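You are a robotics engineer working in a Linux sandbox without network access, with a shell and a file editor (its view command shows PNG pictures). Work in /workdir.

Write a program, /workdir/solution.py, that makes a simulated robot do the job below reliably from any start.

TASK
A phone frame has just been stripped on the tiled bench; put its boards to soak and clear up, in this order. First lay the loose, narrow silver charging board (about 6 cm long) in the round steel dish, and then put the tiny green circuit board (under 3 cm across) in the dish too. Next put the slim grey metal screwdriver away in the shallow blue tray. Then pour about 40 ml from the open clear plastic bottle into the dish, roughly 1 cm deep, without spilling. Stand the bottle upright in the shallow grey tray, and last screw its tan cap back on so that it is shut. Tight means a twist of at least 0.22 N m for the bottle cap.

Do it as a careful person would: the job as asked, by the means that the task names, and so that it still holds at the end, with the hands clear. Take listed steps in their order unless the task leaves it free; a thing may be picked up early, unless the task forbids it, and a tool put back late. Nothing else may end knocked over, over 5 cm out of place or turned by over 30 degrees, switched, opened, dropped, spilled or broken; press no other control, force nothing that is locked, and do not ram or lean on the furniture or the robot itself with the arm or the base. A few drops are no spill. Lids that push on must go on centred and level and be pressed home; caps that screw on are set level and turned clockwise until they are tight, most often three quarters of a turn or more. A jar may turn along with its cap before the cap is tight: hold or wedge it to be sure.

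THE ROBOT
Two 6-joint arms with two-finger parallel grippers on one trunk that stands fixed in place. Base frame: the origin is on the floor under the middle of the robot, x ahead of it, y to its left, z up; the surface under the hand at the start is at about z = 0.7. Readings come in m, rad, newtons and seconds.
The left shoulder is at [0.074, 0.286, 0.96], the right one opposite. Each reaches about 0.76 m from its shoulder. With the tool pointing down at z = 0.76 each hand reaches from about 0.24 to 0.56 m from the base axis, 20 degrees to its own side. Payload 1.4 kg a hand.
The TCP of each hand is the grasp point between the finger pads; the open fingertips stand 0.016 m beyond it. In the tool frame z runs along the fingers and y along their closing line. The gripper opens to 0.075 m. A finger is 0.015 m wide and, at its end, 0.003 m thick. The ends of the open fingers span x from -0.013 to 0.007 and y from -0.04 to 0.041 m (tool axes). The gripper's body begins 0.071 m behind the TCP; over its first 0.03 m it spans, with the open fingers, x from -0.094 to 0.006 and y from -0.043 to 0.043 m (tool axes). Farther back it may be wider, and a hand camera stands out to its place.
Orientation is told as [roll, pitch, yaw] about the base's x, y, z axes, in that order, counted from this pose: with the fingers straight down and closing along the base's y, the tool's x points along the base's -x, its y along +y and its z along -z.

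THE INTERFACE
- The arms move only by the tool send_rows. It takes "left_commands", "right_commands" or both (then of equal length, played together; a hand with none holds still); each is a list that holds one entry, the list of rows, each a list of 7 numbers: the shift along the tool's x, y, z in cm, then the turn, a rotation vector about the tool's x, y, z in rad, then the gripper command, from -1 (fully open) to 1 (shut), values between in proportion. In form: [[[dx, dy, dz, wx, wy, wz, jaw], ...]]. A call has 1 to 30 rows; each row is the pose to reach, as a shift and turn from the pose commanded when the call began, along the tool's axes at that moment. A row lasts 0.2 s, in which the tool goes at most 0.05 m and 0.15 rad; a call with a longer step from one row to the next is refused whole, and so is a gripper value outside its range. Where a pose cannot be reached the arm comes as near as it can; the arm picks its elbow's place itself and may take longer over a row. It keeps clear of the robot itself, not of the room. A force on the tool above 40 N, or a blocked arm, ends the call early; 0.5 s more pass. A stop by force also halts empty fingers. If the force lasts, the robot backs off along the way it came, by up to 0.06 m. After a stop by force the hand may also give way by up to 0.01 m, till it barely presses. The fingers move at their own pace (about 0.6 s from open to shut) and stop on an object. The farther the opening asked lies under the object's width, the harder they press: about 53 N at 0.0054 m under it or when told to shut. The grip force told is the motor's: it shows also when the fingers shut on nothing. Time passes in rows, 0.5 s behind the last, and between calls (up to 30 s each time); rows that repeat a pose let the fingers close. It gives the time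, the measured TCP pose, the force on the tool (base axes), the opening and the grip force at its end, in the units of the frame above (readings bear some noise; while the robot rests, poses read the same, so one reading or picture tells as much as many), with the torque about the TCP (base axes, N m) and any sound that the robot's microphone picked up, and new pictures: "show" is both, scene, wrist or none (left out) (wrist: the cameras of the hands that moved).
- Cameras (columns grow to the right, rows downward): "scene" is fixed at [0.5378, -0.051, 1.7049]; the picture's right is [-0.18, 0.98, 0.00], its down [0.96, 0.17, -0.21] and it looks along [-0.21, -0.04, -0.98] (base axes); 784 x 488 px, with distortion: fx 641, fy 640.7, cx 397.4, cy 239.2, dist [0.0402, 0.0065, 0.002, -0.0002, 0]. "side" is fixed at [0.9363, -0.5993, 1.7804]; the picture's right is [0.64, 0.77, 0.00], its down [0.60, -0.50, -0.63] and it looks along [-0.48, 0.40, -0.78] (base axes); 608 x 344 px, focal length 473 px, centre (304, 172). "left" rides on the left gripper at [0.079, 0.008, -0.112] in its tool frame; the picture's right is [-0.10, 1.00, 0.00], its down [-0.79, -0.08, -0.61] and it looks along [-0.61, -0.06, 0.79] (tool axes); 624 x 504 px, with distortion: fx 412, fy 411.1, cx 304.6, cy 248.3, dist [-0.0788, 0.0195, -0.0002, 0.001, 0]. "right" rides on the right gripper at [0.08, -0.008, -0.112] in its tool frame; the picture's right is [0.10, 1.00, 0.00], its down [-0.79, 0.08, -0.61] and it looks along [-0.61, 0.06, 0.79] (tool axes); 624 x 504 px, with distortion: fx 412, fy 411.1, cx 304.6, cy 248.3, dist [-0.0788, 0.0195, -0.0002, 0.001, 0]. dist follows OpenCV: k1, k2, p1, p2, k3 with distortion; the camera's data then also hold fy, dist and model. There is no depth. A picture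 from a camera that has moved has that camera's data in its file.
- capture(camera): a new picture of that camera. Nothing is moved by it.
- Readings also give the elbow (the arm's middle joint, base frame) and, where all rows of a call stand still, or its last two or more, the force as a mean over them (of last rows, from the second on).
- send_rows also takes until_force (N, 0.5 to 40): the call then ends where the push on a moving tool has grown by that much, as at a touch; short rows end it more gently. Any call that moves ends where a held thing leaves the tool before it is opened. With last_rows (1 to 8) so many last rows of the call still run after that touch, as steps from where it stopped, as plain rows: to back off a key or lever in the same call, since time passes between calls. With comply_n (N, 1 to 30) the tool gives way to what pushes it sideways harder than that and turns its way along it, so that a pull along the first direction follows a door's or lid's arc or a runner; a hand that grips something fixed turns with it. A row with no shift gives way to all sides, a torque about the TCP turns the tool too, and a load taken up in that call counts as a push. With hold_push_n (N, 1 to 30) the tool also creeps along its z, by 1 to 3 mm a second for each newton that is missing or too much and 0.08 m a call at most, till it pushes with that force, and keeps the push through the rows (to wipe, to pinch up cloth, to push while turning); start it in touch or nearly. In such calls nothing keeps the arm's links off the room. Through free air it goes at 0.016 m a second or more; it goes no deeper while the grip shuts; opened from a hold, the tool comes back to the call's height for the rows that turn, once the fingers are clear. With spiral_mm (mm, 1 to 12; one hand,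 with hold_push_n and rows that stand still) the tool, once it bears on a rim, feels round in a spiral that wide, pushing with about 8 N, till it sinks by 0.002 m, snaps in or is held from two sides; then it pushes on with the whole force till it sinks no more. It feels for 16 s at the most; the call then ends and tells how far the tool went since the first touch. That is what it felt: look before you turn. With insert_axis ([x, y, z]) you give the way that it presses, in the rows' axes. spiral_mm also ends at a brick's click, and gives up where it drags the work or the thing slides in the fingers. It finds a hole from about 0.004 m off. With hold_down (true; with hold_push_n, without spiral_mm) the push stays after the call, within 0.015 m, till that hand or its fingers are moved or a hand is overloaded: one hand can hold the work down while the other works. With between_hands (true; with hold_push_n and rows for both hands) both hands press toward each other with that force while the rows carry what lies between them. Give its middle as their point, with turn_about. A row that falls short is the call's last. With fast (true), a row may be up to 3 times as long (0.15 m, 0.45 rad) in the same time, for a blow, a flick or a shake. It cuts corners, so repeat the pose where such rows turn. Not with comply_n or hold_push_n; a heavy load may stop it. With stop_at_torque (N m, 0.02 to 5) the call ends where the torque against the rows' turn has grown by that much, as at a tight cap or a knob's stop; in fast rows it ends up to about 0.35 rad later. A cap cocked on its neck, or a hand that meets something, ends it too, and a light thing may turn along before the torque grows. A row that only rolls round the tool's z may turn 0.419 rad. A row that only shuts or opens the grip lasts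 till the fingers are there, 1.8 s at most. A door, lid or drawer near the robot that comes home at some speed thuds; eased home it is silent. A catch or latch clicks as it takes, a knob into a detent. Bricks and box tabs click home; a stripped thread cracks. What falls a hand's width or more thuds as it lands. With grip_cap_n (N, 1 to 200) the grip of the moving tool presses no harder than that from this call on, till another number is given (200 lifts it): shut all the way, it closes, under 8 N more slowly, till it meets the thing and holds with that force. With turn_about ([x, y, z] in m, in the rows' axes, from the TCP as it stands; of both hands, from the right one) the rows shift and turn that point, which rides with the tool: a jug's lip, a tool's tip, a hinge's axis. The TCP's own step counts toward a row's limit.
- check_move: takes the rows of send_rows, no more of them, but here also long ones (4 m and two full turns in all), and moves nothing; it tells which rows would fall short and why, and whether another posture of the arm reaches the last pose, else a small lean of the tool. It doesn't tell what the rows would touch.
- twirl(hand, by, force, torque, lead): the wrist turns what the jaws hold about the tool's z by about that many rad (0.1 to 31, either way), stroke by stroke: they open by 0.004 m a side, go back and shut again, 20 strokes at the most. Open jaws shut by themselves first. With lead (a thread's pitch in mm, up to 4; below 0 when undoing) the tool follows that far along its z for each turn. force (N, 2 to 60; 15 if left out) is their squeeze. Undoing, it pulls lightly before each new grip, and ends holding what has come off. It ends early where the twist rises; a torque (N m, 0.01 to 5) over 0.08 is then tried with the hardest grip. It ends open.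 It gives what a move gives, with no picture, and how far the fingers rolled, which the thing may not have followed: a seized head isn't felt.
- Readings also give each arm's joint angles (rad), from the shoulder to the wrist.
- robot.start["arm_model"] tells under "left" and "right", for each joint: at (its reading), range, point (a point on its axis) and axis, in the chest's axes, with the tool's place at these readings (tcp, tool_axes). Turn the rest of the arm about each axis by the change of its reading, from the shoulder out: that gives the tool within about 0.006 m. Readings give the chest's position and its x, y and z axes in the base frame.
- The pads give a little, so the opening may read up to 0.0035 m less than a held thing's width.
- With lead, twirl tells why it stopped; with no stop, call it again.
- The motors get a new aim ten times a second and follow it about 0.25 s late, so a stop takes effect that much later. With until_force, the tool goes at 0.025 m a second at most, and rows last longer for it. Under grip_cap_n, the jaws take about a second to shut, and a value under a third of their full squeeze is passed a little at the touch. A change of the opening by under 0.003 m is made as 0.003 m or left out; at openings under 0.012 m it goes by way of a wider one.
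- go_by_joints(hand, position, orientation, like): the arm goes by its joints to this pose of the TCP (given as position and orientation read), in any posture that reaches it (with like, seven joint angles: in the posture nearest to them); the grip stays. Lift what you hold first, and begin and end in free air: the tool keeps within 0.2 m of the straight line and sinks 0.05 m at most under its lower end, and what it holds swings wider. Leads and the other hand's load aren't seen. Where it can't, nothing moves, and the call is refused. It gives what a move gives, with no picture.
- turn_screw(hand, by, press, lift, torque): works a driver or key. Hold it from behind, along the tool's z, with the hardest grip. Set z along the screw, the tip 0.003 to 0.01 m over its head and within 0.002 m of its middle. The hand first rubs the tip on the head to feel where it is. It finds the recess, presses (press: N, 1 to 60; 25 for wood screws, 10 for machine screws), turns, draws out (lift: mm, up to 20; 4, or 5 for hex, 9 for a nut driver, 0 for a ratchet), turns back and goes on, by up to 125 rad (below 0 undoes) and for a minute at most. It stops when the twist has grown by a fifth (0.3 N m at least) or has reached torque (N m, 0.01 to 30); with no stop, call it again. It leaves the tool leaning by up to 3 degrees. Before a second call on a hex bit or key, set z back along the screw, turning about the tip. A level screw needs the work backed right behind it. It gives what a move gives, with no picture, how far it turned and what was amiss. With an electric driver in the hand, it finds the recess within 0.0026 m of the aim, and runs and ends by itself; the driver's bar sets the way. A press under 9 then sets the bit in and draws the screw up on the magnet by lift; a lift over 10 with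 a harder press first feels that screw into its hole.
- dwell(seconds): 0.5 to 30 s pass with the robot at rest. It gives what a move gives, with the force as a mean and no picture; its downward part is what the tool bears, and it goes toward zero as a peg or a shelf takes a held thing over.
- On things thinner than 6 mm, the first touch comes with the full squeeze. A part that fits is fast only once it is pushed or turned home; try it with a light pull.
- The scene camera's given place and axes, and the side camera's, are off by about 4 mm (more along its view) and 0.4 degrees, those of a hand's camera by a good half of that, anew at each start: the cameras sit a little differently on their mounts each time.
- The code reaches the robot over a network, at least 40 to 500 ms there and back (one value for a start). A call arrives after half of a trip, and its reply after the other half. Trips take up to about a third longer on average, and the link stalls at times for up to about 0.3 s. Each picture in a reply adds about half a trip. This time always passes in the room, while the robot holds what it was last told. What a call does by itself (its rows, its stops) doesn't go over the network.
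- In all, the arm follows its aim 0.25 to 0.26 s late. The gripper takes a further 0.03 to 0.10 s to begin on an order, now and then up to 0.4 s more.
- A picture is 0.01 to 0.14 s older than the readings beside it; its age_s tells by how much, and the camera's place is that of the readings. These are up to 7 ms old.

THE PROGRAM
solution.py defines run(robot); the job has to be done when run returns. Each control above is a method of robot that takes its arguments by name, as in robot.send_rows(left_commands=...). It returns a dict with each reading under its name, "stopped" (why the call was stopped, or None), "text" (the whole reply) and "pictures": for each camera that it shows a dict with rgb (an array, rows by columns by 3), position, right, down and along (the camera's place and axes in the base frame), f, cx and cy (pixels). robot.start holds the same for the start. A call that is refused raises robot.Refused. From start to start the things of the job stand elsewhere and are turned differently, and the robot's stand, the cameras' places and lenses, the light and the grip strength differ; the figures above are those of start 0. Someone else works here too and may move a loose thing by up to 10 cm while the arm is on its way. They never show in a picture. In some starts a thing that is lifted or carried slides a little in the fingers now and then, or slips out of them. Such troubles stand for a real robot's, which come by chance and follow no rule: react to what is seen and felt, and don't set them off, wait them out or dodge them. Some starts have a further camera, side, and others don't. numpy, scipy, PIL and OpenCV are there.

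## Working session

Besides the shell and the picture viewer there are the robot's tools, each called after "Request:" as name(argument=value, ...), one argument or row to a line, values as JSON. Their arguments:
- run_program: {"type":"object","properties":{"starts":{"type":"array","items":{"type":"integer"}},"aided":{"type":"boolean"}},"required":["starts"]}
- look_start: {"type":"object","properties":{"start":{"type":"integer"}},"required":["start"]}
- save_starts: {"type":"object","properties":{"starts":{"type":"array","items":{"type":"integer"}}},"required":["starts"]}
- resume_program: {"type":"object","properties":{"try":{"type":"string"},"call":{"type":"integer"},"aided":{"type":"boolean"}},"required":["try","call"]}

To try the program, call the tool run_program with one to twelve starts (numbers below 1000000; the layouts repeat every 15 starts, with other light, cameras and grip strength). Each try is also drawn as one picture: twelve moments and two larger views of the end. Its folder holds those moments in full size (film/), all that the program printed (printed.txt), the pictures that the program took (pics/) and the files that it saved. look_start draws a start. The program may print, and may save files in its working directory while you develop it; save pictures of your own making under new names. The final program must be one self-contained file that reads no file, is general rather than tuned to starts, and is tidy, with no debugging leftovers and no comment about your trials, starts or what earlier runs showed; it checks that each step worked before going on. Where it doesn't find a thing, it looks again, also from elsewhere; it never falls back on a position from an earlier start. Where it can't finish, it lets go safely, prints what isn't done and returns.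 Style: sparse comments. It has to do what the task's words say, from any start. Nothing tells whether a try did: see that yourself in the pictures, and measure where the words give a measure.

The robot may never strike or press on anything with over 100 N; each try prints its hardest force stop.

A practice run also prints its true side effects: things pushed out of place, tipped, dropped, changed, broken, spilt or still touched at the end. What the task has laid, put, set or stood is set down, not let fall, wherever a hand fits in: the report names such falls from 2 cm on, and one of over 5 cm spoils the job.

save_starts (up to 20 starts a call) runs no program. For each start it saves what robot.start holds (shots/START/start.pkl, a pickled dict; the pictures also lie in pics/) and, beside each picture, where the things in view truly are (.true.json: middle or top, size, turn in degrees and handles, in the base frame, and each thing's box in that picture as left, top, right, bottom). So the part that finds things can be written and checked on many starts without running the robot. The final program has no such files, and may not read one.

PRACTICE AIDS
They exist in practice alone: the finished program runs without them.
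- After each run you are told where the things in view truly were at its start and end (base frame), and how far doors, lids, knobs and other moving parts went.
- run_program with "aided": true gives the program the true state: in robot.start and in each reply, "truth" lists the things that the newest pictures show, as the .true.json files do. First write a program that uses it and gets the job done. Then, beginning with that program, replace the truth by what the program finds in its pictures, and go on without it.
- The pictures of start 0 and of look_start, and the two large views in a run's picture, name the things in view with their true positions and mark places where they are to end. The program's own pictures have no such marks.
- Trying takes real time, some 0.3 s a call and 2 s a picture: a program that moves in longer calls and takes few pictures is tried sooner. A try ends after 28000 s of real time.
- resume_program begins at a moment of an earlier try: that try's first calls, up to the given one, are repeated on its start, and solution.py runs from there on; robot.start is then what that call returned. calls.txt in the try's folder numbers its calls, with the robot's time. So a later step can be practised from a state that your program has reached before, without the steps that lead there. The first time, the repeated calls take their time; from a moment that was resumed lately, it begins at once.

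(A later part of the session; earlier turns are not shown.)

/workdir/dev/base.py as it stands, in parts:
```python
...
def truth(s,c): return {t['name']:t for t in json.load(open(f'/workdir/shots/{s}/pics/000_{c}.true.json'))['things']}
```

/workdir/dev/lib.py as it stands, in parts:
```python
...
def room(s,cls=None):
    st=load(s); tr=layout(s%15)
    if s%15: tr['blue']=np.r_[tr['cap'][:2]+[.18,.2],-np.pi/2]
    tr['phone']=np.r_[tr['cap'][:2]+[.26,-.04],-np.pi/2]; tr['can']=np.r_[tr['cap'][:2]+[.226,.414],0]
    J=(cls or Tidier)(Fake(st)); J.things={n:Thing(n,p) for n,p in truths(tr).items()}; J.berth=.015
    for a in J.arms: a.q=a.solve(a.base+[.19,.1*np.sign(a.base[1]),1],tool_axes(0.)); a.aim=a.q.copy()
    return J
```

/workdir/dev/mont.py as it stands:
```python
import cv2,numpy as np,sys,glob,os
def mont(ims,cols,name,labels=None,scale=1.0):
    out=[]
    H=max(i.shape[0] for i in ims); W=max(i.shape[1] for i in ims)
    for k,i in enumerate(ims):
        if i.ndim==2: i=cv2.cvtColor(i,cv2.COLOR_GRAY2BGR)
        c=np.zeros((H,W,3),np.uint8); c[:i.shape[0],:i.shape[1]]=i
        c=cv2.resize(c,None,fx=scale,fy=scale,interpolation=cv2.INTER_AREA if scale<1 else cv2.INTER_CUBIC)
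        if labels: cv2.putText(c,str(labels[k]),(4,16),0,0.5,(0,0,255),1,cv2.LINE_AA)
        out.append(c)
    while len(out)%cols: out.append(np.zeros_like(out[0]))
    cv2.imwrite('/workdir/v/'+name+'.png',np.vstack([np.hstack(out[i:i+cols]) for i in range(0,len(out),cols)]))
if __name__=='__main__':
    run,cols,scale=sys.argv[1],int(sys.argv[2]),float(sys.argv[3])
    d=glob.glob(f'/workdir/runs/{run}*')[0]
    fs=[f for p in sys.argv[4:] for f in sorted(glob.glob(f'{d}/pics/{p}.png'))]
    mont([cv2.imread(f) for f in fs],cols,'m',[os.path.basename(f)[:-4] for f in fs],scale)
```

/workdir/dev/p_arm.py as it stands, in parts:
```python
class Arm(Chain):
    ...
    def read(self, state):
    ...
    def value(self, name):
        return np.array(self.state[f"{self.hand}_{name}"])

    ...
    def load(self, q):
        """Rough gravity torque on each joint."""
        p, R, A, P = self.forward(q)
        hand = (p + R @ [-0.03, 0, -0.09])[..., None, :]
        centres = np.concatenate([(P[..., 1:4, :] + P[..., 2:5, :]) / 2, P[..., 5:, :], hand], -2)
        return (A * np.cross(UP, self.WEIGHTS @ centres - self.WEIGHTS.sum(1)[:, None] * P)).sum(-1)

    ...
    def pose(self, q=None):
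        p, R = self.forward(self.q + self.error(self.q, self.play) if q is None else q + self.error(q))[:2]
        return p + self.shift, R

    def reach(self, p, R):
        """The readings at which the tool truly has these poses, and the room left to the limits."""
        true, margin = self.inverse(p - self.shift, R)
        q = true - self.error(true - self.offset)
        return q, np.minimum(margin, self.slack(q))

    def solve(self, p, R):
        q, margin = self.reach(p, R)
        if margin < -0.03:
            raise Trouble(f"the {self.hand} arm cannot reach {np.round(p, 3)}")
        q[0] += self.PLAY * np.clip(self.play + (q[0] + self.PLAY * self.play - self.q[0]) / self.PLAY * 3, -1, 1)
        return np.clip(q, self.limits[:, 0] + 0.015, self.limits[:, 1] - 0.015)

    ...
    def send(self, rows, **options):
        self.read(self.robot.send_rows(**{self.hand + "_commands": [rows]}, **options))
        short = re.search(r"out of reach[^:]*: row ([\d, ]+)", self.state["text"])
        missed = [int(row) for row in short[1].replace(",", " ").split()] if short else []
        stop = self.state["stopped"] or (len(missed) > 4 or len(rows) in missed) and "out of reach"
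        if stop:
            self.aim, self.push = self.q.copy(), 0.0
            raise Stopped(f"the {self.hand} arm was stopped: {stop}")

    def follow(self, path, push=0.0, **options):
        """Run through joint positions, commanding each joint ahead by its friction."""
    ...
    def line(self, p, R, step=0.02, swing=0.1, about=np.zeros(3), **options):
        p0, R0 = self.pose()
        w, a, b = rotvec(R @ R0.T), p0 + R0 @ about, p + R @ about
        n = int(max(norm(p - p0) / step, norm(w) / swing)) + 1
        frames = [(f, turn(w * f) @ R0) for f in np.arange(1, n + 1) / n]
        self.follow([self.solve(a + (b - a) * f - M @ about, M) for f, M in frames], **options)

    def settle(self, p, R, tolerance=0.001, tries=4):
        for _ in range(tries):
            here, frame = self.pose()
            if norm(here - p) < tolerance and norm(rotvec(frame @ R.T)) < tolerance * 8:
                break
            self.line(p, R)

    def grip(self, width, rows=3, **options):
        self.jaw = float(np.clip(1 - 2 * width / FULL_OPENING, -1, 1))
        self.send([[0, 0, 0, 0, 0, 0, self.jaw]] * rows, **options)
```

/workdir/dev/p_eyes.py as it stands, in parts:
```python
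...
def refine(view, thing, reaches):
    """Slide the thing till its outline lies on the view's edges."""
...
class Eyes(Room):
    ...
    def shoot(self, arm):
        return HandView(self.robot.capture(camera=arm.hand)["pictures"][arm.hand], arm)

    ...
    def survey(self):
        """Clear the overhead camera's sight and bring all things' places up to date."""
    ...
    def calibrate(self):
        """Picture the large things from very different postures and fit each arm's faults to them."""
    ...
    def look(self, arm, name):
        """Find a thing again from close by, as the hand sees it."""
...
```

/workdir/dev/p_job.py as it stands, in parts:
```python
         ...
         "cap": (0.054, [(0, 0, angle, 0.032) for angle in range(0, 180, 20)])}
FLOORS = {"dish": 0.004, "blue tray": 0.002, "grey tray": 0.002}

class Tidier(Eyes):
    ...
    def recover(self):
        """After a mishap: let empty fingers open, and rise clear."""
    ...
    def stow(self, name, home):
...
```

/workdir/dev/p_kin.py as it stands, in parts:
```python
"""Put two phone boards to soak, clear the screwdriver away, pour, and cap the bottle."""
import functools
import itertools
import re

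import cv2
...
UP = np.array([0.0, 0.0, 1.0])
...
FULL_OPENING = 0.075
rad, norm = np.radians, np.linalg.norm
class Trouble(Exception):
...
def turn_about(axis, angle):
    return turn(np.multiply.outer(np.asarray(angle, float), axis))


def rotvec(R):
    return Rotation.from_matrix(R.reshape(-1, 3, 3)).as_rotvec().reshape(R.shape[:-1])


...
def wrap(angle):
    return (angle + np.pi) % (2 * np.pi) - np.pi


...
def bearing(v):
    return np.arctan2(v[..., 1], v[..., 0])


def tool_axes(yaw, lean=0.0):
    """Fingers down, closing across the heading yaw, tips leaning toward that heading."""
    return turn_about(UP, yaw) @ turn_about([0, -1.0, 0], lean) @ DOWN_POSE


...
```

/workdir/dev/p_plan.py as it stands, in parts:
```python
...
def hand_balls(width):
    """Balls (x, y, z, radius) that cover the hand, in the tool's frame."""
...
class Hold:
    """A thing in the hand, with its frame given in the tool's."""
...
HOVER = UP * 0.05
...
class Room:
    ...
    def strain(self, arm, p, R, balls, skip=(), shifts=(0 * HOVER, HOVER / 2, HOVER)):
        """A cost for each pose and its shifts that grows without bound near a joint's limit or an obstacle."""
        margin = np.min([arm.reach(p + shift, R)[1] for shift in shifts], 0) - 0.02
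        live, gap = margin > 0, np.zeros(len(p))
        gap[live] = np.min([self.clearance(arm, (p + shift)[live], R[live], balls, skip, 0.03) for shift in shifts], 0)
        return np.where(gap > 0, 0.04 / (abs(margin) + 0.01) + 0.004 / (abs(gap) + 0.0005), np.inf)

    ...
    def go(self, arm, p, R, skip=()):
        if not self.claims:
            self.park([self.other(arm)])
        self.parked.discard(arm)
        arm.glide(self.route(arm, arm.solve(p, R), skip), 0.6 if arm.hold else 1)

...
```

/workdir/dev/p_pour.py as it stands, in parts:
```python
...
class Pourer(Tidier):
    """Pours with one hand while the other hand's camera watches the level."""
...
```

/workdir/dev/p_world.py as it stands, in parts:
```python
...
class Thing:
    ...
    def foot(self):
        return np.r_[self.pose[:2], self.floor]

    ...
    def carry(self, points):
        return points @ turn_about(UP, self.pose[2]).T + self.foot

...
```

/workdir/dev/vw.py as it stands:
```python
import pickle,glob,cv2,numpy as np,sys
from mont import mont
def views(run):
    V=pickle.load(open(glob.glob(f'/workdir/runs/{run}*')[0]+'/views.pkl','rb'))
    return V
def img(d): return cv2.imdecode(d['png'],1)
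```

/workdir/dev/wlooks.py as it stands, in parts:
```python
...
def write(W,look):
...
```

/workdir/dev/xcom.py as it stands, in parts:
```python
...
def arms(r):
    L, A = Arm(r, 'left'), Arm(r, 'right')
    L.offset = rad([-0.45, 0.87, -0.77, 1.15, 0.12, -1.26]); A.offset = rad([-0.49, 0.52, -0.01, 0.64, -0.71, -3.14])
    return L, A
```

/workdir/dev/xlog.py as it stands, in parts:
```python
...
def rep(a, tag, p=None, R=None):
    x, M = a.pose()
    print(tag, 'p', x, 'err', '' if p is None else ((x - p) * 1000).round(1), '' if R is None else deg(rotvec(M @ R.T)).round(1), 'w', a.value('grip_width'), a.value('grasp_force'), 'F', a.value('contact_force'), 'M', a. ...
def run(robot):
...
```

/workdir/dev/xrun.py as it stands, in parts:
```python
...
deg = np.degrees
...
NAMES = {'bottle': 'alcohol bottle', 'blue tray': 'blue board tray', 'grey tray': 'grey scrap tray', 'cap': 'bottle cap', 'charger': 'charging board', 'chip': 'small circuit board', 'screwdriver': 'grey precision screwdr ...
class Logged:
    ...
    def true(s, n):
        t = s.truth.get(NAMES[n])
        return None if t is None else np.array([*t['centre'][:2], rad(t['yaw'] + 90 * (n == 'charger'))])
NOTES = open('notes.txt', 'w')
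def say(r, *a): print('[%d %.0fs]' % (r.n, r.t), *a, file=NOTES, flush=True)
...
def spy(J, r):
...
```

View /workdir/v/m.png

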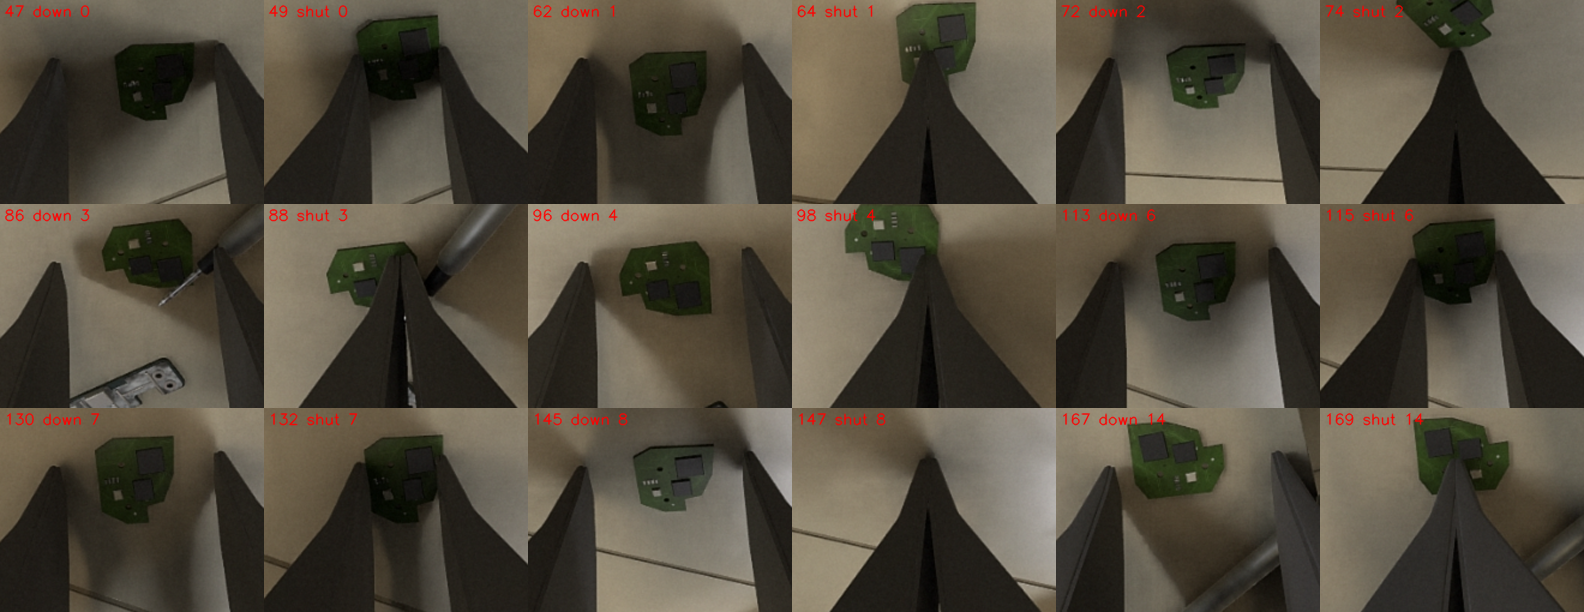

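```bash
cd /workdir/dev; python3 - <<'E'
from lib import *
for s in range(15):
    J=room(s); print(s,*['%s %s %d;'%(n,J.things[n].pose[:2].round(2),deg(J.things[n].pose[2])) for n in ('chip','charger','screwdriver','dish','cap')])
E
cat > y4.py <<'E'
def main(r):
    J = Pourer(r); wrapm, keep = spy(J, r)
    J.survey(); J.calibrate(); name = 'chip'; home = J.things[name].foot.copy(); rng = np.random.default_rng(3); ok = False; arm = J.arms[0]; lost = True
    J.stow('charger', 'dish'); J.stow('screwdriver', 'blue tray')
    for trial, (x, y, ang, half, push, cap, steps) in enumerate(TRIALS):
      try:
        if lost: J.survey()
        lost = True
        for looks in range(4):
            thing = J.things[name]; best = (np.inf,)
            for h in (half, 1 - half):
                R = tool_axes(thing.pose[2] + rad(ang) + np.pi * h); p = thing.carry(np.array([x, y, 0]) / 1000) - R @ [0, 0, .016]
                if np.isfinite(J.strain(arm, p[None], R[None], hand_balls(.045), [name])[0]): break
            here, frame = arm.pose()
            if looks and norm(here - p - HOVER) < 0.012 and norm(rotvec(frame @ R.T)) < 0.25: break
            arm.jaw = 1 - 2 * .042 / FULL_OPENING
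            J.go(arm, p + HOVER, R); J.look(arm, name)
        t0 = r.true(name); th = Thing(name, thing.pose); rels = []
        def see(label):
            r.label = '%s %d' % (label, trial); v = J.shoot(arm); r.label = None; refine(v, th, (10, 8, 5, 3))
            rel = ((v.tcp + v.axes[:, 2] * .016 - th.foot) @ turn_about(UP, th.pose[2]) * 1e3); rels.append('%s(%.1f %.1f %.0f w%.1f)' % (label, *rel[:2], deg(wrap(2 * (bearing(v.axes[:, 0]) - th.pose[2] - rad(ang))) / 2), arm.width * 1e3))
        arm.line(p + UP * 0.006, R, step=0.012); arm.settle(p + UP * 0.006, R); arm.line(p, R, step=0.002, push=push)
        pp, RR = arm.pose(); f = arm.value('contact_force')[2]; see('down')
        try:
            for w in steps: arm.grip(w / 1000, rows=2, grip_cap_n=cap); see('s')
            arm.grip(0, rows=4, grip_cap_n=cap)
        except Stopped: pass
        w1 = arm.width; see('shut'); t1 = r.true(name)
        ok = w1 > .015
        if ok:
            try: arm.line(p + UP * .03, R, step=0.006)
            except Stopped: pass
            J.shoot(arm); t = r.truth[NAMES[name]]; ok = t['centre'][2] > .71
        say(r, 'TRIAL', trial, (x, y, ang, h, push, cap), deg(rotvec(R.T @ RR)).round(1), 'f', f, *rels, 'OK' if ok else 'FAIL', ((t1 - t0)[:2] @ turn_about(UP, t0[2])[:2, :2] * 1e3).round(), deg(wrap(t1 - t0)[2]).round())
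        if ok:
            hold = Hold(th, *arm.pose()); hold.foot[2] = .016; nx = TRIALS[(trial + 1) % len(TRIALS)]
            for d in rng.uniform(-40, 40, 3).tolist() + [None]:
                R2 = R if d is None else turn_about(UP, bearing(home - arm.base) + rad(d - nx[2]) - np.pi * nx[3] - th.pose[2]) @ R; p2 = home - R2 @ hold.foot
                if arm.reach(p2, R2)[1] > .1 and np.isfinite(J.strain(arm, p2[None], R2[None], hand_balls(.045), [name])[0]): break
            J.go(arm, p2 + UP * .03, R2, [name]); arm.line(p2 + UP * .002, R2, step=.006); thing.pose[:] = [*(p2 + R2 @ hold.foot)[:2], bearing((R2 @ hold.axes)[:, 0])]
            arm.grip(.042); arm.line(p2 + HOVER, R2, step=.01)
        else: arm.grip(.042); arm.line(p + HOVER, R, step=.01); J.look(arm, name)
        lost = False
      except Exception as e:
        say(r, 'EXC', trial, repr(e)[:100]); ok = False; J.mistakes = []; J.recover()
        if sum(1 for _ in open('notes.txt') if 'EXC' in _) > 4: break
TRIALS = [(x, y, ang, half, 5, 12, steps) for steps0 in (1, 0, 0) for half in (1, 0) for x, y, ang, w in ((10, 0, -4.8, 23.5), (0, -2.5, 85, 27.7), (7, 0, -4.8, 23.5), (0, 0, 85, 27.7)) for steps in [[w + 4, w + .7, w - 2.5] * steps0]]
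E
./mk.sh p_kin.py p_arm.py p_view.py p_world.py p_plan.py p_eyes.py p_job.py p_pour.py xrun.py y4.py
```

```text
0 chip [0.33 0.17] -59; charger [0.33 0.07] 104; screwdriver [0.44 0.21] 33; dish [ 0.53 -0.13] 172; cap [ 0.39 -0.06] -90;
1 chip [0.29 0.13] 68; charger [0.34 0.18] 155; screwdriver [0.24 0.18] -8; dish [0.42 0.03] -11; cap [ 0.29 -0.01] -90;
2 chip [0.31 0.19] 140; charger [0.28 0.06] 12; screwdriver [0.35 0.24] -20; dish [ 0.44 -0.01] 129; cap [ 0.34 -0.01] -90;
3 chip [0.27 0.1 ] 152; charger [0.37 0.06] 20; screwdriver [0.28 0.33] -80; dish [0.48 0.01] -144; cap [ 0.34 -0.01] -90;
4 chip [0.32 0.2 ] 99; charger [0.35 0.14] 211; screwdriver [0.38 0.28] 151; dish [0.45 0.09] 64; cap [0.34 0.09] -90;
5 chip [0.26 0.1 ] 40; charger [0.41 0.08] -73; screwdriver [0.36 0.28] -155; dish [ 0.44 -0.01] 87; cap [ 0.34 -0.01] -90;
6 chip [0.37 0.18] 161; charger [0.34 0.09] 106; screwdriver [0.34 0.38] 119; dish [ 0.52 -0.01] -79; cap [0.39 0.04] -90;
7 chip [0.38 0.21] -143; charger [0.25 0.15] 113; screwdriver [0.23 0.28] -103; dish [ 0.44 -0.01] 161; cap [0.29 0.04] -90;
8 chip [0.32 0.33] 169; charger [0.25 0.19] 93; screwdriver [0.39 0.2 ] 140; dish [0.49 0.07] 12; cap [0.34 0.04] -90;
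9 chip [0.33 0.28] -65; charger [0.34 0.1 ] -80; screwdriver [0.41 0.14] 124; dish [ 0.45 -0.01] -92; cap [ 0.34 -0.01] -90;
10 chip [0.3  0.28] 133; charger [0.26 0.09] 199; screwdriver [0.4  0.37] -115; dish [0.49 0.1 ] 70; cap [0.34 0.09] -90;
11 chip [0.53 0.18] -92; charger [ 0.38 -0.  ] 208; screwdriver [0.5  0.29] 108; dish [ 0.53 -0.01] -31; cap [ 0.44 -0.01] -90;
12 chip [0.21 0.14] -82; charger [0.26 0.19] -42; screwdriver [0.34 0.33] -127; dish [0.4 0. ] 136; cap [ 0.29 -0.01] -90;
13 chip [0.35 0.1 ] -121; charger [0.42 0.05] -6; screwdriver [0.4 0.3] -116; dish [ 0.5  -0.06] -126; cap [ 0.39 -0.06] -90;
14 chip [0.46 0.1 ] 138; charger [0.37 0.17] -60; screwdriver [0.3  0.19] 115; dish [0.48 0.02] 95; cap [0.34 0.04] -90;
```

Request:
run_program(
  starts=[2],
  aided=true,
)

```text
start 2: the program ran to its end; ended at 836 s after 467 calls; force stops 1, the hardest at 40 N; side effects: none; picture: runs/025_start2/film.png
truly, at the start (base frame, m): charging board middle [0.277, 0.058, 0.702], turned -78.0 degrees; dish top [0.441, -0.006, 0.704], turned 129.0 degrees; small circuit board middle [0.31, 0.193, 0.701], turned 140.0 degrees; steel alcohol dish middle [0.441, -0.006, 0.716], turned 129.0 degrees; grey precision screwdriver middle [0.35, 0.237, 0.704], turned -20.0 degrees; board tray top [0.52, 0.19, 0.702], turned -90.0 degrees; alcohol bottle middle [0.586, -0.181, 0.778], turned 163.0 degrees; scrap tray top [0.407, -0.229, 0.702], turned -73.0 degrees; bottle cap middle [0.34, -0.01, 0.711], turned -90.0 degrees; grey scrap tray middle [0.407, -0.229, 0.712], turned -73.0 degrees; blue board tray middle [0.52, 0.19, 0.712], turned -90.0 degrees; foil tape strip middle [0.584, -0.012, 0.702], turned -90.0 degrees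; empty red can middle [0.566, 0.404, 0.768], turned -132.0 degrees; foil tape tail middle [0.604, -0.012, 0.702], turned to -0.2 degrees (shut 0.0, open 100.0); stripped phone frame middle [0.6, -0.05, 0.703], turned -90.0 degrees; foil tape tail middle [0.62, -0.012, 0.702], turned to 0.2 degrees (shut 0.0, open 100.0)
truly, at the end (base frame, m): charging board middle [0.444, -0.005, 0.706], turned -39.0 degrees; dish top [0.441, -0.006, 0.704], turned 129.0 degrees; small circuit board middle [0.275, 0.255, 0.701], turned 24.0 degrees; steel alcohol dish middle [0.441, -0.006, 0.716], turned 129.0 degrees; grey precision screwdriver middle [0.517, 0.184, 0.706], turned -69.0 degrees; board tray top [0.52, 0.19, 0.702], turned -90.0 degrees; alcohol bottle middle [0.586, -0.181, 0.778], turned 163.0 degrees; scrap tray top [0.407, -0.229, 0.702], turned -73.0 degrees; blue board tray middle [0.52, 0.19, 0.712], turned -90.0 degrees; bottle cap middle [0.34, -0.01, 0.711], turned -90.0 degrees; empty red can middle [0.566, 0.404, 0.768], turned -132.0 degrees; white backlight panel middle [0.667, 0.276, 0.713], turned -128.0 degrees; grey scrap tray middle [0.407, -0.229, 0.712], turned -73.0 degrees; small ivory phone shell middle [0.679, 0.251, 0.709], turned -95.0 degrees; foil tape strip middle [0.584, -0.012, 0.702], turned -90.0 degrees; white tablet back cover middle [0.681, 0.322, 0.707], turned -89.0 degrees
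truly, parts that move: foil tape tail turns from 0 (shut) to 100 (open) degrees: -0.2 at the start, -0.2 to -0.2 on the way, -0.2 at the end; foil tape tail turns from 0 (shut) to 100 (open) degrees: 0.2 at the start, 0.2 to 0.2 on the way, 0.2 at the end; foil tape tail turns from 0 (shut) to 100 (open) degrees: -0.2 at the start, -0.2 to -0.2 on the way, -0.2 at the end; near board catch slides from 0 (shut) to 1 (open) mm: -0 at the start, -0 to -0 on the way, -0 at the end; far board catch slides from 0 (shut) to 1 (open) mm: -0 at the start, -0 to -0 on the way, -0 at the end
```

```bash
cd /workdir/dev; grep -E 'TRIAL|EXC' ../runs/025*/notes.txt | cut -c1-260
```

```text
[105 240s] TRIAL 0 (10, 0, -4.8, 1, 5, 12) [ 0.1  0.4 -0.3] f 5.1 down(12.8 1.5 0 w42.0) s(12.7 2.0 1 w28.0) s(13.9 -2.6 -6 w25.2) s(12.3 -7.1 -8 w22.0) shut(10.0 -8.0 -8 w22.0) OK [9. 2.] 3.0
[124 272s] TRIAL 1 (0, -2.5, 85, 1, 5, 12) [ 0.4  0.3 -0.1] f 3.8 down(-2.2 1.0 -0 w42.0) s(-2.2 1.0 -0 w33.3) s(1.1 1.4 -3 w29.0) shut(-1.2 2.7 -4 w23.4) FAIL [-3. 18.] -5.0
[140 293s] TRIAL 2 (7, 0, -4.8, 1, 5, 12) [ 0.9 -1.1 -0. ] f 7.1 down(2.6 5.3 -0 w42.3) s(2.6 1.9 1 w27.6) s(3.6 -0.7 0 w23.8) s(3.6 6.4 23 w19.9) shut(5.8 4.7 23 w0.0) FAIL [24.  0.] 25.0
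[160 322s] TRIAL 3 (0, 0, 85, 1, 5, 12) [0.1 0.3 0.1] f 3.3 down(-0.5 2.0 -0 w42.0) s(-0.9 1.7 -1 w33.3) s(-0.8 1.5 -1 w29.4) s(-0.8 1.4 -4 w23.8) shut(-2.5 2.9 12 w0.0) FAIL [-8. 25.] -17.0
[176 345s] TRIAL 4 (10, 0, -4.8, 0, 5, 12) [-1.   0.4 -0.3] f 5.0 down(10.0 4.8 -0 w42.0) s(11.0 2.2 2 w27.3) s(11.1 0.3 -1 w24.1) shut(10.6 -0.5 -1 w19.2) FAIL [27. -0.] 22.0
[196 371s] TRIAL 5 (0, -2.5, 85, 1, 5, 12) [0.4 0.  0.2] f 4.1 down(-0.6 -1.2 -1 w42.3) s(0.1 -1.2 -2 w33.3) s(-0.1 -1.5 -1 w27.6) s(0.4 -1.4 -2 w24.8) shut(1.0 -3.3 -1 w0.0) FAIL [-3. 25.] 5.0
[215 398s] TRIAL 6 (7, 0, -4.8, 0, 5, 12) [-0.9 -0.3  0.2] f 6.9 down(8.4 6.4 2 w41.6) s(8.9 2.2 -1 w26.6) s(8.6 0.1 -4 w23.4) s(6.0 -3.4 -28 w22.0) shut(3.1 -1.6 -27 w22.0) OK [6. 2.] 1.0
[235 435s] TRIAL 7 (0, 0, 85, 0, 5, 12) [0.4 0.9 0.3] f 4.7 down(0.3 -3.9 -0 w42.3) s(-1.2 -3.0 -1 w31.1) s(-0.7 -2.9 -1 w27.3) s(-2.4 -1.7 -20 w24.1) shut(-1.8 0.0 -20 w0.0) FAIL [-12.  33.] -2.0
[252 461s] TRIAL 8 (10, 0, -4.8, 1, 5, 12) [-0.7 -0.1  0.2] f 5.5 down(9.6 -4.2 -0 w42.3) shut(10.0 -7.7 -3 w21.7) OK [13. -3.] 1.0
[268 494s] TRIAL 9 (0, -2.5, 85, 1, 5, 12) [ 0.   0.4 -0.3] f 4.3 down(0.0 0.7 -1 w41.6) shut(-2.4 -2.2 5 w0.0) FAIL [-5. 27.] -10.0
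[282 518s] TRIAL 10 (7, 0, -4.8, 1, 5, 12) [ 0.8 -0.5 -0.2] f 7.5 down(5.0 4.3 -0 w42.3) shut(6.6 -0.3 6 w0.0) FAIL [28.  4.] 42.0
[295 540s] TRIAL 11 (0, 0, 85, 1, 5, 12) [-0.4 -0.  -0. ] f 3.0 down(1.8 0.7 -1 w41.6) shut(0.0 1.0 -3 w26.2) OK [ 1. -0.] 2.0
[309 569s] TRIAL 12 (10, 0, -4.8, 0, 5, 12) [0.1 0.2 0.3] f 5.4 down(8.0 -0.1 -1 w42.3) shut(3.8 0.4 -2 w22.0) OK [ 4. -0.] 2.0
[324 597s] TRIAL 13 (0, -2.5, 85, 0, 5, 12) [ 0.   0.2 -0. ] f 4.2 down(-0.3 -3.8 -0 w42.0) shut(-0.7 -2.8 -12 w0.0) FAIL [-2. 22.] -11.0
[337 618s] TRIAL 14 (7, 0, -4.8, 0, 5, 12) [ 1.1 -0.7 -0.1] f 5.4 down(8.3 -4.3 -0 w41.6) shut(6.0 0.2 -2 w22.0) FAIL [2. 0.] 2.0
[351 640s] TRIAL 15 (0, 0, 85, 0, 5, 12) [0.3 0.5 0.1] f 6.9 down(1.0 -2.6 -1 w42.0) shut(-0.7 -2.2 0 w26.2) FAIL [ 1. -1.] -1.0
[367 665s] TRIAL 16 (10, 0, -4.8, 1, 5, 12) [-0.6 -0.   0.1] f 4.8 down(9.0 -2.9 -0 w41.6) shut(8.4 -4.1 -20 w22.0) OK [ 7. -0.] 2.0
[384 698s] TRIAL 17 (0, -2.5, 85, 1, 5, 12) [-0.1 -0.5 -0.1] f 4.3 down(0.3 -4.9 -1 w41.6) shut(1.5 -6.0 14 w0.0) FAIL [-8. 18.] -23.0
[400 724s] TRIAL 18 (7, 0, -4.8, 1, 5, 12) [ 0.6 -0.5 -0.1] f 7.5 down(6.2 4.3 0 w41.3) shut(3.7 -2.2 -6 w22.0) OK [ 9. -1.] 1.0
[417 753s] TRIAL 19 (0, 0, 85, 1, 5, 12) [ 0.2  0.2 -0. ] f 4.4 down(2.1 2.4 -1 w42.0) shut(2.3 1.9 -1 w0.0) FAIL [-7. 33.] -36.0
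[429 772s] TRIAL 20 (10, 0, -4.8, 0, 5, 12) [-0.8  0.   0.1] f 2.7 down(8.7 7.2 2 w41.6) shut(9.6 3.4 2 w0.0) FAIL [33.  4.] 21.0
[441 791s] TRIAL 21 (0, -2.5, 85, 1, 5, 12) [ 0.2  0.2 -0. ] f 3.6 down(-0.2 -0.2 -1 w42.3) shut(0.2 -1.4 -17 w10.1) FAIL [-9. 23.] -25.0
[451 809s] TRIAL 22 (7, 0, -4.8, 0, 5, 12) [-0.9  0.   0.1] f 6.9 down(6.5 4.8 -1 w42.3) shut(7.5 2.1 0 w0.0) FAIL [29. -6.] 2.0
[464 832s] TRIAL 23 (0, 0, 85, 1, 5, 12) [0.1 0.2 0. ] f 6.6 down(-2.4 3.0 -0 w42.3) shut(-3.3 3.0 5 w0.0) FAIL [-11.  27.] -20.0
```

```bash
cd /workdir/dev; python3 - <<'E'
from vw import *
V=views('025'); ims=[];L=[]
for t in (0,1,2,3,4,5,6,7):
    row=[d for d in V if d['label'] and int(d['label'].split()[1])==t]
    for k in range(5):
        d=row[min(k,len(row)-1)]; im=img(d)[150:300,215:385].astype(float); im=(255*(im/255)**.6).astype(np.uint8)
        tr=d['truth']['small circuit board']
        ims.append(im); L.append('%s w%.1f'%(d['label'],d['width']*1e3))
mont(ims,10,'m',L,1.1)
E
```

```text
(no output)
```

View /workdir/v/m.png

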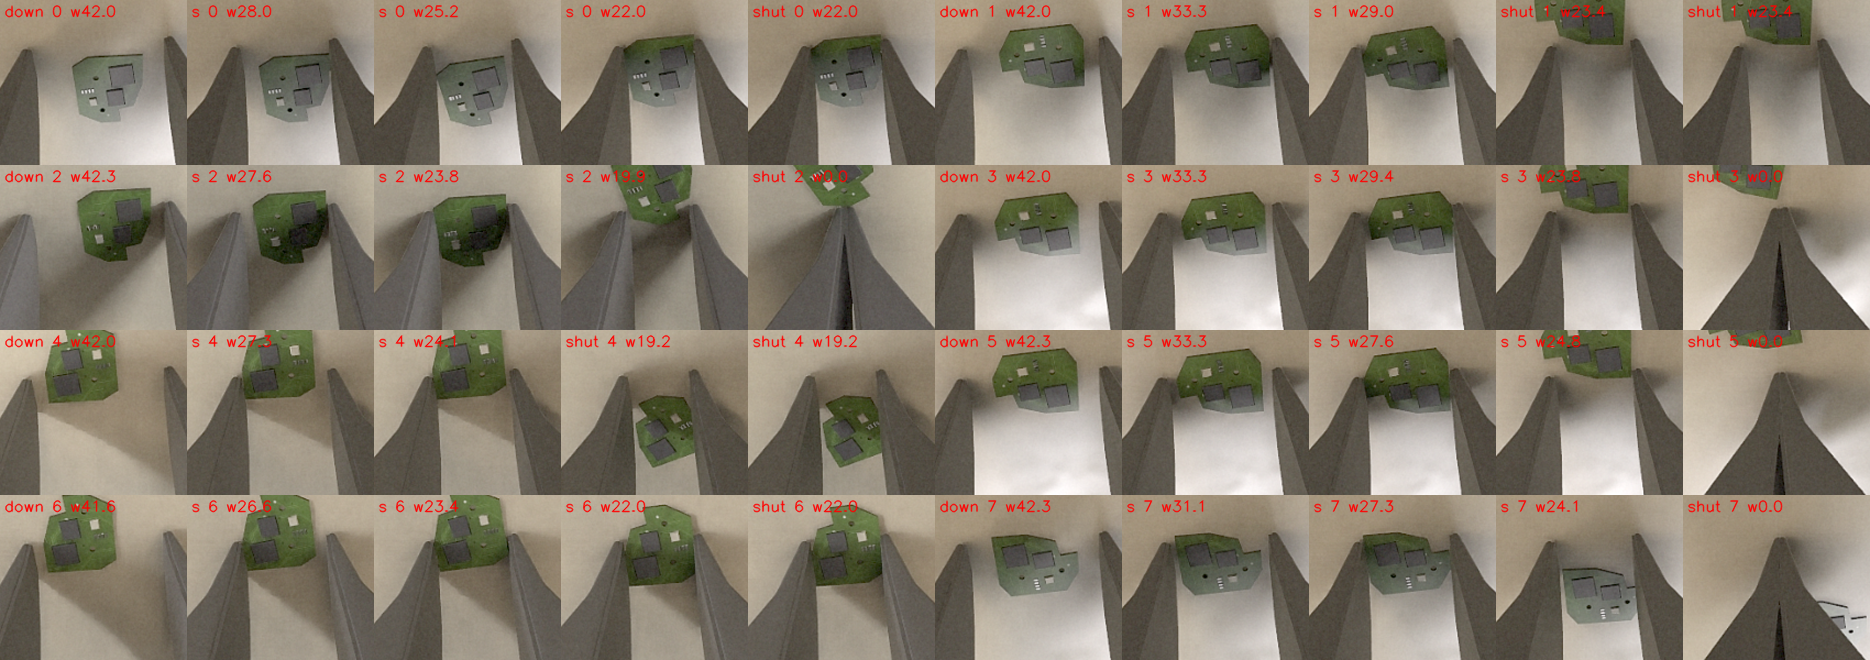

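```bash
cd /workdir/dev; python3 - <<'E'
s=open('y4.py').read()
s=s.replace("for trial, (x, y, ang, half, push, cap, steps) in","for trial, (x, y, ang, half, push, cap, steps, final) in")
s=s.replace("arm.line(p, R, step=0.002, push=push)","arm.line(p - UP * .0015, R, step=0.002); f0 = arm.value('contact_force')[2]; arm.follow([arm.solve(p, R)] * 4, push=push)")
s=s.replace("arm.grip(w / 1000, rows=2, grip_cap_n=cap); see('s')","arm.grip(w / 1000, rows=2, grip_cap_n=200)")
s=s.replace("arm.grip(0, rows=4, grip_cap_n=cap)","arm.grip(final / 1000, rows=4, grip_cap_n=cap)")
s=s.replace("w1 = arm.width; see('shut'); t1 = r.true(name)","w1 = arm.width; g1 = arm.value('grasp_force'); J.shoot(arm); t1 = r.true(name)")
s=s.replace("(x, y, ang, h, push, cap), deg(rotvec(R.T @ RR)).round(1), 'f', f, *rels,","(x, y, h, push, cap, steps, final), deg(rotvec(R.T @ RR)).round(1)[:2], 'f', f0, f, *rels, 'w', w1, g1, arm.width,")
s=s[:s.index('TRIALS = [')]+"TRIALS = [(11, 0, -3.5, half, *k) for half in (1, 0, 1, 0) for k in ((4, 200, [], 0), (4, 25, [], 0), (1, 2, [27], 0), (3, 200, [], 22), (14, 22, [], 0), (.5, 10, [], 0), (3, 200, [], 20.5))]\n"
open('y4.py','w').write(s)
E
./mk.sh p_kin.py p_arm.py p_view.py p_world.py p_plan.py p_eyes.py p_job.py p_pour.py xrun.py y4.py
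```

```text
(no output)
```

Request:
run_program(
  starts=[2],
  aided=true,
)

```text
start 2: the program ran to its end; ended at 479 s after 274 calls; force stops 0; side effects: none; picture: runs/026_start2/film.png
truly, at the start (base frame, m): charging board middle [0.277, 0.058, 0.702], turned -78.0 degrees; dish top [0.441, -0.006, 0.704], turned 129.0 degrees; small circuit board middle [0.31, 0.193, 0.701], turned 140.0 degrees; steel alcohol dish middle [0.441, -0.006, 0.716], turned 129.0 degrees; grey precision screwdriver middle [0.35, 0.237, 0.704], turned -20.0 degrees; board tray top [0.52, 0.19, 0.702], turned -90.0 degrees; alcohol bottle middle [0.586, -0.181, 0.778], turned 163.0 degrees; scrap tray top [0.407, -0.229, 0.702], turned -73.0 degrees; bottle cap middle [0.34, -0.01, 0.711], turned -90.0 degrees; grey scrap tray middle [0.407, -0.229, 0.712], turned -73.0 degrees; blue board tray middle [0.52, 0.19, 0.712], turned -90.0 degrees; foil tape strip middle [0.584, -0.012, 0.702], turned -90.0 degrees; empty red can middle [0.566, 0.404, 0.768], turned -132.0 degrees; foil tape tail middle [0.604, -0.012, 0.702], turned to -0.2 degrees (shut 0.0, open 100.0); stripped phone frame middle [0.6, -0.05, 0.703], turned -90.0 degrees; foil tape tail middle [0.62, -0.012, 0.702], turned to 0.2 degrees (shut 0.0, open 100.0)
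truly, at the end (base frame, m): charging board middle [0.443, -0.003, 0.706], turned -40.0 degrees; dish top [0.441, -0.006, 0.704], turned 129.0 degrees; small circuit board middle [0.264, 0.195, 0.701], turned -161.0 degrees; steel alcohol dish middle [0.441, -0.006, 0.716], turned 129.0 degrees; grey precision screwdriver middle [0.519, 0.183, 0.706], turned -70.0 degrees; board tray top [0.52, 0.19, 0.702], turned -90.0 degrees; alcohol bottle middle [0.586, -0.181, 0.778], turned 163.0 degrees; scrap tray top [0.407, -0.229, 0.702], turned -73.0 degrees; bottle cap middle [0.34, -0.01, 0.711], turned -90.0 degrees; blue board tray middle [0.52, 0.19, 0.712], turned -90.0 degrees; grey scrap tray middle [0.407, -0.229, 0.712], turned -73.0 degrees; empty red can middle [0.566, 0.404, 0.768], turned -132.0 degrees; foil tape strip middle [0.584, -0.012, 0.702], turned -90.0 degrees; foil tape tail middle [0.604, -0.012, 0.702], turned to -0.2 degrees (shut 0.0, open 100.0); far board catch middle [0.632, 0.012, 0.703], slid to -0.0 (shut 0.0, open 0.001); foil tape tail middle [0.62, -0.012, 0.702], turned to 0.2 degrees (shut 0.0, open 100.0)
truly, parts that move: foil tape tail turns from 0 (shut) to 100 (open) degrees: -0.2 at the start, -0.2 to -0.2 on the way, -0.2 at the end; foil tape tail turns from 0 (shut) to 100 (open) degrees: 0.2 at the start, 0.2 to 0.2 on the way, 0.2 at the end; foil tape tail turns from 0 (shut) to 100 (open) degrees: -0.2 at the start, -0.2 to -0.2 on the way, -0.2 at the end; near board catch slides from 0 (shut) to 1 (open) mm: -0 at the start, -0 to -0 on the way, -0 at the end; far board catch slides from 0 (shut) to 1 (open) mm: -0 at the start, -0 to -0 on the way, -0 at the end; curved tweezers arm turns from 0 (shut) to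 4 (open) degrees: -0 at the start, -0 to -0 on the way, -0 at the end
          ~~~~~~~~^^^^^^^^^^^^^^^^^^^^^^^^
  File "solution.py", line 248, in line
    self.follow([self.solve(a + (b - a) * f - M @ about, M) for f, M in frames], **options)
    ~~~~~~~~~~~^^^^^^^^^^^^^^^^^^^^^^^^^^^^^^^^^^^^^^^^^^^^^^^^^^^^^^^^^^^^^^^^^^^^^^^^^^^^
  File "solution.py", line 229, in follow
    self.send(rows + rows[-1:], **options)
    ~~~~~~~~~^^^^^^^^^^^^^^^^^^^^^^^^^^^^^
  File "solution.py", line 206, in send
    self.read(self.robot.send_rows(**{self.hand + "_commands": [rows]}, **options))
              ~~~~~~~~~~~~~~~~~~~~^^^^^^^^^^^^^^^^^^^^^^^^^^^^^^^^^^^^^^^^^^^^^^^^
  File "solution.py", line 1154, in f
    o = getattr(s._r, name)(**k); s.n += 1; s.note(o); s.log.append((name, k, {a: b for a, b in o.items() if a != 'pictures'}))
           ~~~~~~~~~~~~^^
Refused: row 1 steps farther than a row can; nothing moved

During handling of the above exception, another exception occurred:

Traceback (most recent call last):
  File "solution.py", line 1197, in run
    try: main(r)
         ~~~~^^^
  File "solution.py", line 1244, in main
    say(r, 'EXC', trial, repr(e)[:100]); ok = False; J.mistakes = []; J.recover()
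                                                                      ~~~~~~~~~^^
  File "solution.py", line 994, in recover
    arm.line(p + HOVER, R, step=0.01)
    ~~~~~~~~^^^^^^^^^^^^^^^^^^^^^^^^^
  File "solution.py", line 248, in line
    self.follow([self.solve(a + (b - a) * f - M @ about, M) for f, M in frames], **options)
    ~~~~~~~~~~~^^^^^^^^^^^^^^^^^^^^^^^^^^^^^^^^^^^^^^^^^^^^^^^^^^^^^^^^^^^^^^^^^^^^^^^^^^^^
  File "solution.py", line 229, in follow
    self.send(rows + rows[-1:], **options)
    ~~~~~~~~~^^^^^^^^^^^^^^^^^^^^^^^^^^^^^
  File "solution.py", line 206, in send
    self.read(self.robot.send_rows(**{self.hand + "_commands": [rows]}, **options))
              ~~~~~~~~~~~~~~~~~~~~^^^^^^^^^^^^^^^^^^^^^^^^^^^^^^^^^^^^^^^^^^^^^^^^
  File "solution.py", line 1154, in f
    o = getattr(s._r, name)(**k); s.n += 1; s.note(o); s.log.append((name, k, {a: b for a, b in o.items() if a != 'pictures'}))
Refused: row 1 steps farther than a row can; nothing moved
```

```bash
cd /workdir/dev; grep -E 'TRIAL|EXC' ../runs/026*/notes.txt | cut -d' ' -f4- | sort -t'(' -k2.10 | cut -c1-260
```

```text
5 (11, 0, 1, 0.5, 10, [], 0) [-0.1  0. ] f 2.2 -1.7 down(10.9 -0.3 -0 w41.6) w 0.022 12.3 0.022 OK [9. 2.] 2.0
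9 (11, 0, 1, 1, 2, [27], 0) [-0.   0.1] f 3.3 -1.0 down(10.9 -0.3 -0 w41.6) w 0.0021 0.1 0.0021 FAIL [32. -2.] 23.0
2 (11, 0, 1, 1, 2, [27], 0) [-0.1  0.3] f 3.6 2.9 down(10.8 -0.4 -0 w42.3) w 0.0224 5.6 0.0018 FAIL [ 4. -1.] 3.0
11 (11, 0, 1, 14, 22, [], 0) [-0.4  0.3] f 1.9 2.4 down(11.3 -0.8 0 w42.3) w 0.0 8.7 0.0 FAIL [0. 0.] 0.0
4 (11, 0, 1, 14, 22, [], 0) [0.3 0.9] f 3.8 10.7 down(10.6 -0.6 -1 w42.3) w 0.0206 21.0 0.0206 OK [16. -1.] 3.0
6 (11, 0, 1, 3, 200, [], 20.5) [-0.1 -0.1] f 1.7 0.7 down(8.0 0.3 -1 w42.0) w 0.021 0.6 0.021 FAIL [-0.  1.] 0.0
10 (11, 0, 1, 3, 200, [], 22) [ 0.2 -0.6] f 1.1 1.3 down(9.0 1.2 -1 w42.3) w 0.0224 0.0 0.0224 FAIL [0. 0.] 0.0
3 (11, 0, 1, 3, 200, [], 22) [0.3 0.2] f 4.5 0.6 down(12.6 0.4 -0 w42.3) w 0.0224 0.3 0.022 FAIL [-0.  2.] 1.0
7 (11, 0, 1, 4, 200, [], 0) [ 0.  -0.4] f 3.7 0.3 down(9.2 0.0 -0 w42.0) w 0.0213 56.9 0.0213 OK [10. -0.] 2.0
0 (11, 0, 1, 4, 200, [], 0) [-0.  -0.3] f 1.8 0.5 down(10.5 0.2 -0 w42.0) w 0.0 40.0 0.0 FAIL [0. 1.] 3.0
8 (11, 0, 1, 4, 25, [], 0) [-0.1 -0.1] f 3.5 1.5 down(9.3 -0.4 -1 w42.3) w 0.0 17.1 0.0 FAIL [0. 0.] 1.0
1 (11, 0, 1, 4, 25, [], 0) [0.1 0.1] f 3.0 0.4 down(11.3 -0.4 -0 w42.3) w 0.022 21.3 0.0 FAIL [0. 1.] 3.0
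11 Refused('row 1 steps farther than a row can; nothing moved')
```

```bash
cd /workdir/dev; python3 - <<'E'
import pickle,numpy as np
L=pickle.load(open('/workdir/runs/026_start2/calls.pkl','rb'))
for i,(n,k,o) in list(enumerate(L))[-9:]:
    if 'left_position' in o: print(i+1,n,{a:(b if 'comm' not in a else np.round(b[0][-1],3).tolist()) for a,b in k.items()},o['t'],o['left_position'],o['left_orientation'],o['left_grip_width'],o['left_contact_force'],o['stopped'])
E
tail -4 ../runs/026*/notes.txt; tail -3 ../runs/026*/calls.txt | cut -c1-400
```

```text
264 send_rows {'left_commands': [0.326, 0.312, 3.741, 0.006, -0.003, 0.009, -0.12]} 467.6 [0.2519, 0.1795, 0.762] [-0.073, -0.07, 0.279] 0.0423 [-0.9, -0.1, 2.1] None
265 send_rows {'left_commands': [0.324, 0.31, 3.741, 0.006, -0.003, 0.009, -0.12]} 468.6 [0.2519, 0.1795, 0.762] [-0.073, -0.068, 0.279] 0.0423 [0.4, -0.2, 1.4] None
266 send_rows {'left_commands': [0.369, 0.38, 4.488, 0.006, -0.004, 0.008, -0.12]} 469.8 [0.2518, 0.1795, 0.7619] [-0.073, -0.068, 0.279] 0.0423 [-0.1, 0.4, 1.9] None
267 send_rows {'left_commands': [0.953, 1.825, 5.125, -0.051, -0.001, 0.013, -0.12]} 470.9 [0.2518, 0.1795, 0.7619] [-0.073, -0.068, 0.279] 0.0423 [0.2, 0.0, 2.4] None
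269 send_rows {'left_commands': [0.0, 0.0, 0.0, 0.0, 0.0, 0.0, 1.0], 'grip_cap_n': 22} 474.8 [0.2506, 0.1803, 0.7608] [-0.072, -0.066, 0.279] 0.0 [0.3, 0.0, 1.3] None
271 send_rows {'left_commands': [0.0, 0.0, 0.0, 0.0, 0.0, 0.0, -0.12]} 477.0 [0.251, 0.1803, 0.7607] [-0.072, -0.068, 0.279] 0.0423 [0.5, -0.2, 0.1] None
272 send_rows {'left_commands': [0.0, 0.0, 0.0, 0.0, 0.0, 0.0, -0.448]} 479.0 [0.2501, 0.1804, 0.7606] [-0.07, -0.066, 0.278] 0.0542 [-1.9, 1.2, 1.1] None
[266 470s] send_rows None ["left hand out of reach, approached as far as the arm can: row 2 (row 2: the arm would meet the robot's body; short by 0.004 m and 0.0 rad)"]
[267 471s] send_rows None ["left hand out of reach, approached as far as the arm can: row 1 (row 1: the arm would meet the robot's body; short by 0.046 m and 0.017 rad)"]
[270 475s] TRIAL 11 (11, 0, 1, 14, 22, [], 0) [-0.4  0.3] f 1.9 2.4 down(11.3 -0.8 0 w42.3) w 0.0 8.7 0.0 FAIL [0. 0.] 0.0
[271 477s] EXC 11 Refused('row 1 steps farther than a row can; nothing moved')
270 475.1 s capture
271 477.0 s send_rows
272 479.0 s send_rows
```

```bash
cd /workdir/dev; python3 - <<'E'
s=open('p_kin.py').read()
s=s.replace("import itertools\nimport re\n","import itertools\n")
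open('p_kin.py','w').write(s)
s=open('p_arm.py').read()
a=s.index('        short = re.search'); b=s.index('        if stop:')
s=s[:a]+'''        stop = self.state["stopped"] or "out of reach" in self.state["text"] and "out of reach"
'''+s[b:]
open('p_arm.py','w').write(s)
s=open('y4.py').read()
s=s.replace("arm.follow([arm.solve(p, R)] * 4, push=push)","arm.follow([arm.solve(p - UP * .002, R)] * 4, push=push)").replace("p - UP * .0015","p - UP * .002")
s=s.replace("""[name])[0]): break
            here""","""[name])[0]): break
            else: raise Trouble('no grip')
            here""")
s=s.replace("home = J.things[name].foot.copy()","home = np.array([.36, .24, .7])").replace("> 4: break","> 8: break")
s=s[:s.index('TRIALS = [')]+"TRIALS = [(x, y, ang, half, 6, cap, [], 0) for half in (1, 0) for cap in (200, 15) for x, y, ang in ((13, 0, -3.5), (0, 4, 84), (15.5, 0, -3.5), (0, 7.5, 84), (12, 0, -12), (11, 0, 5), (0, 3, 76), (0, 3, 92))]\n"
open('y4.py','w').write(s)
E
./mk.sh p_kin.py p_arm.py p_view.py p_world.py p_plan.py p_eyes.py p_job.py p_pour.py xrun.py y4.py
```

```text
(no output)
```

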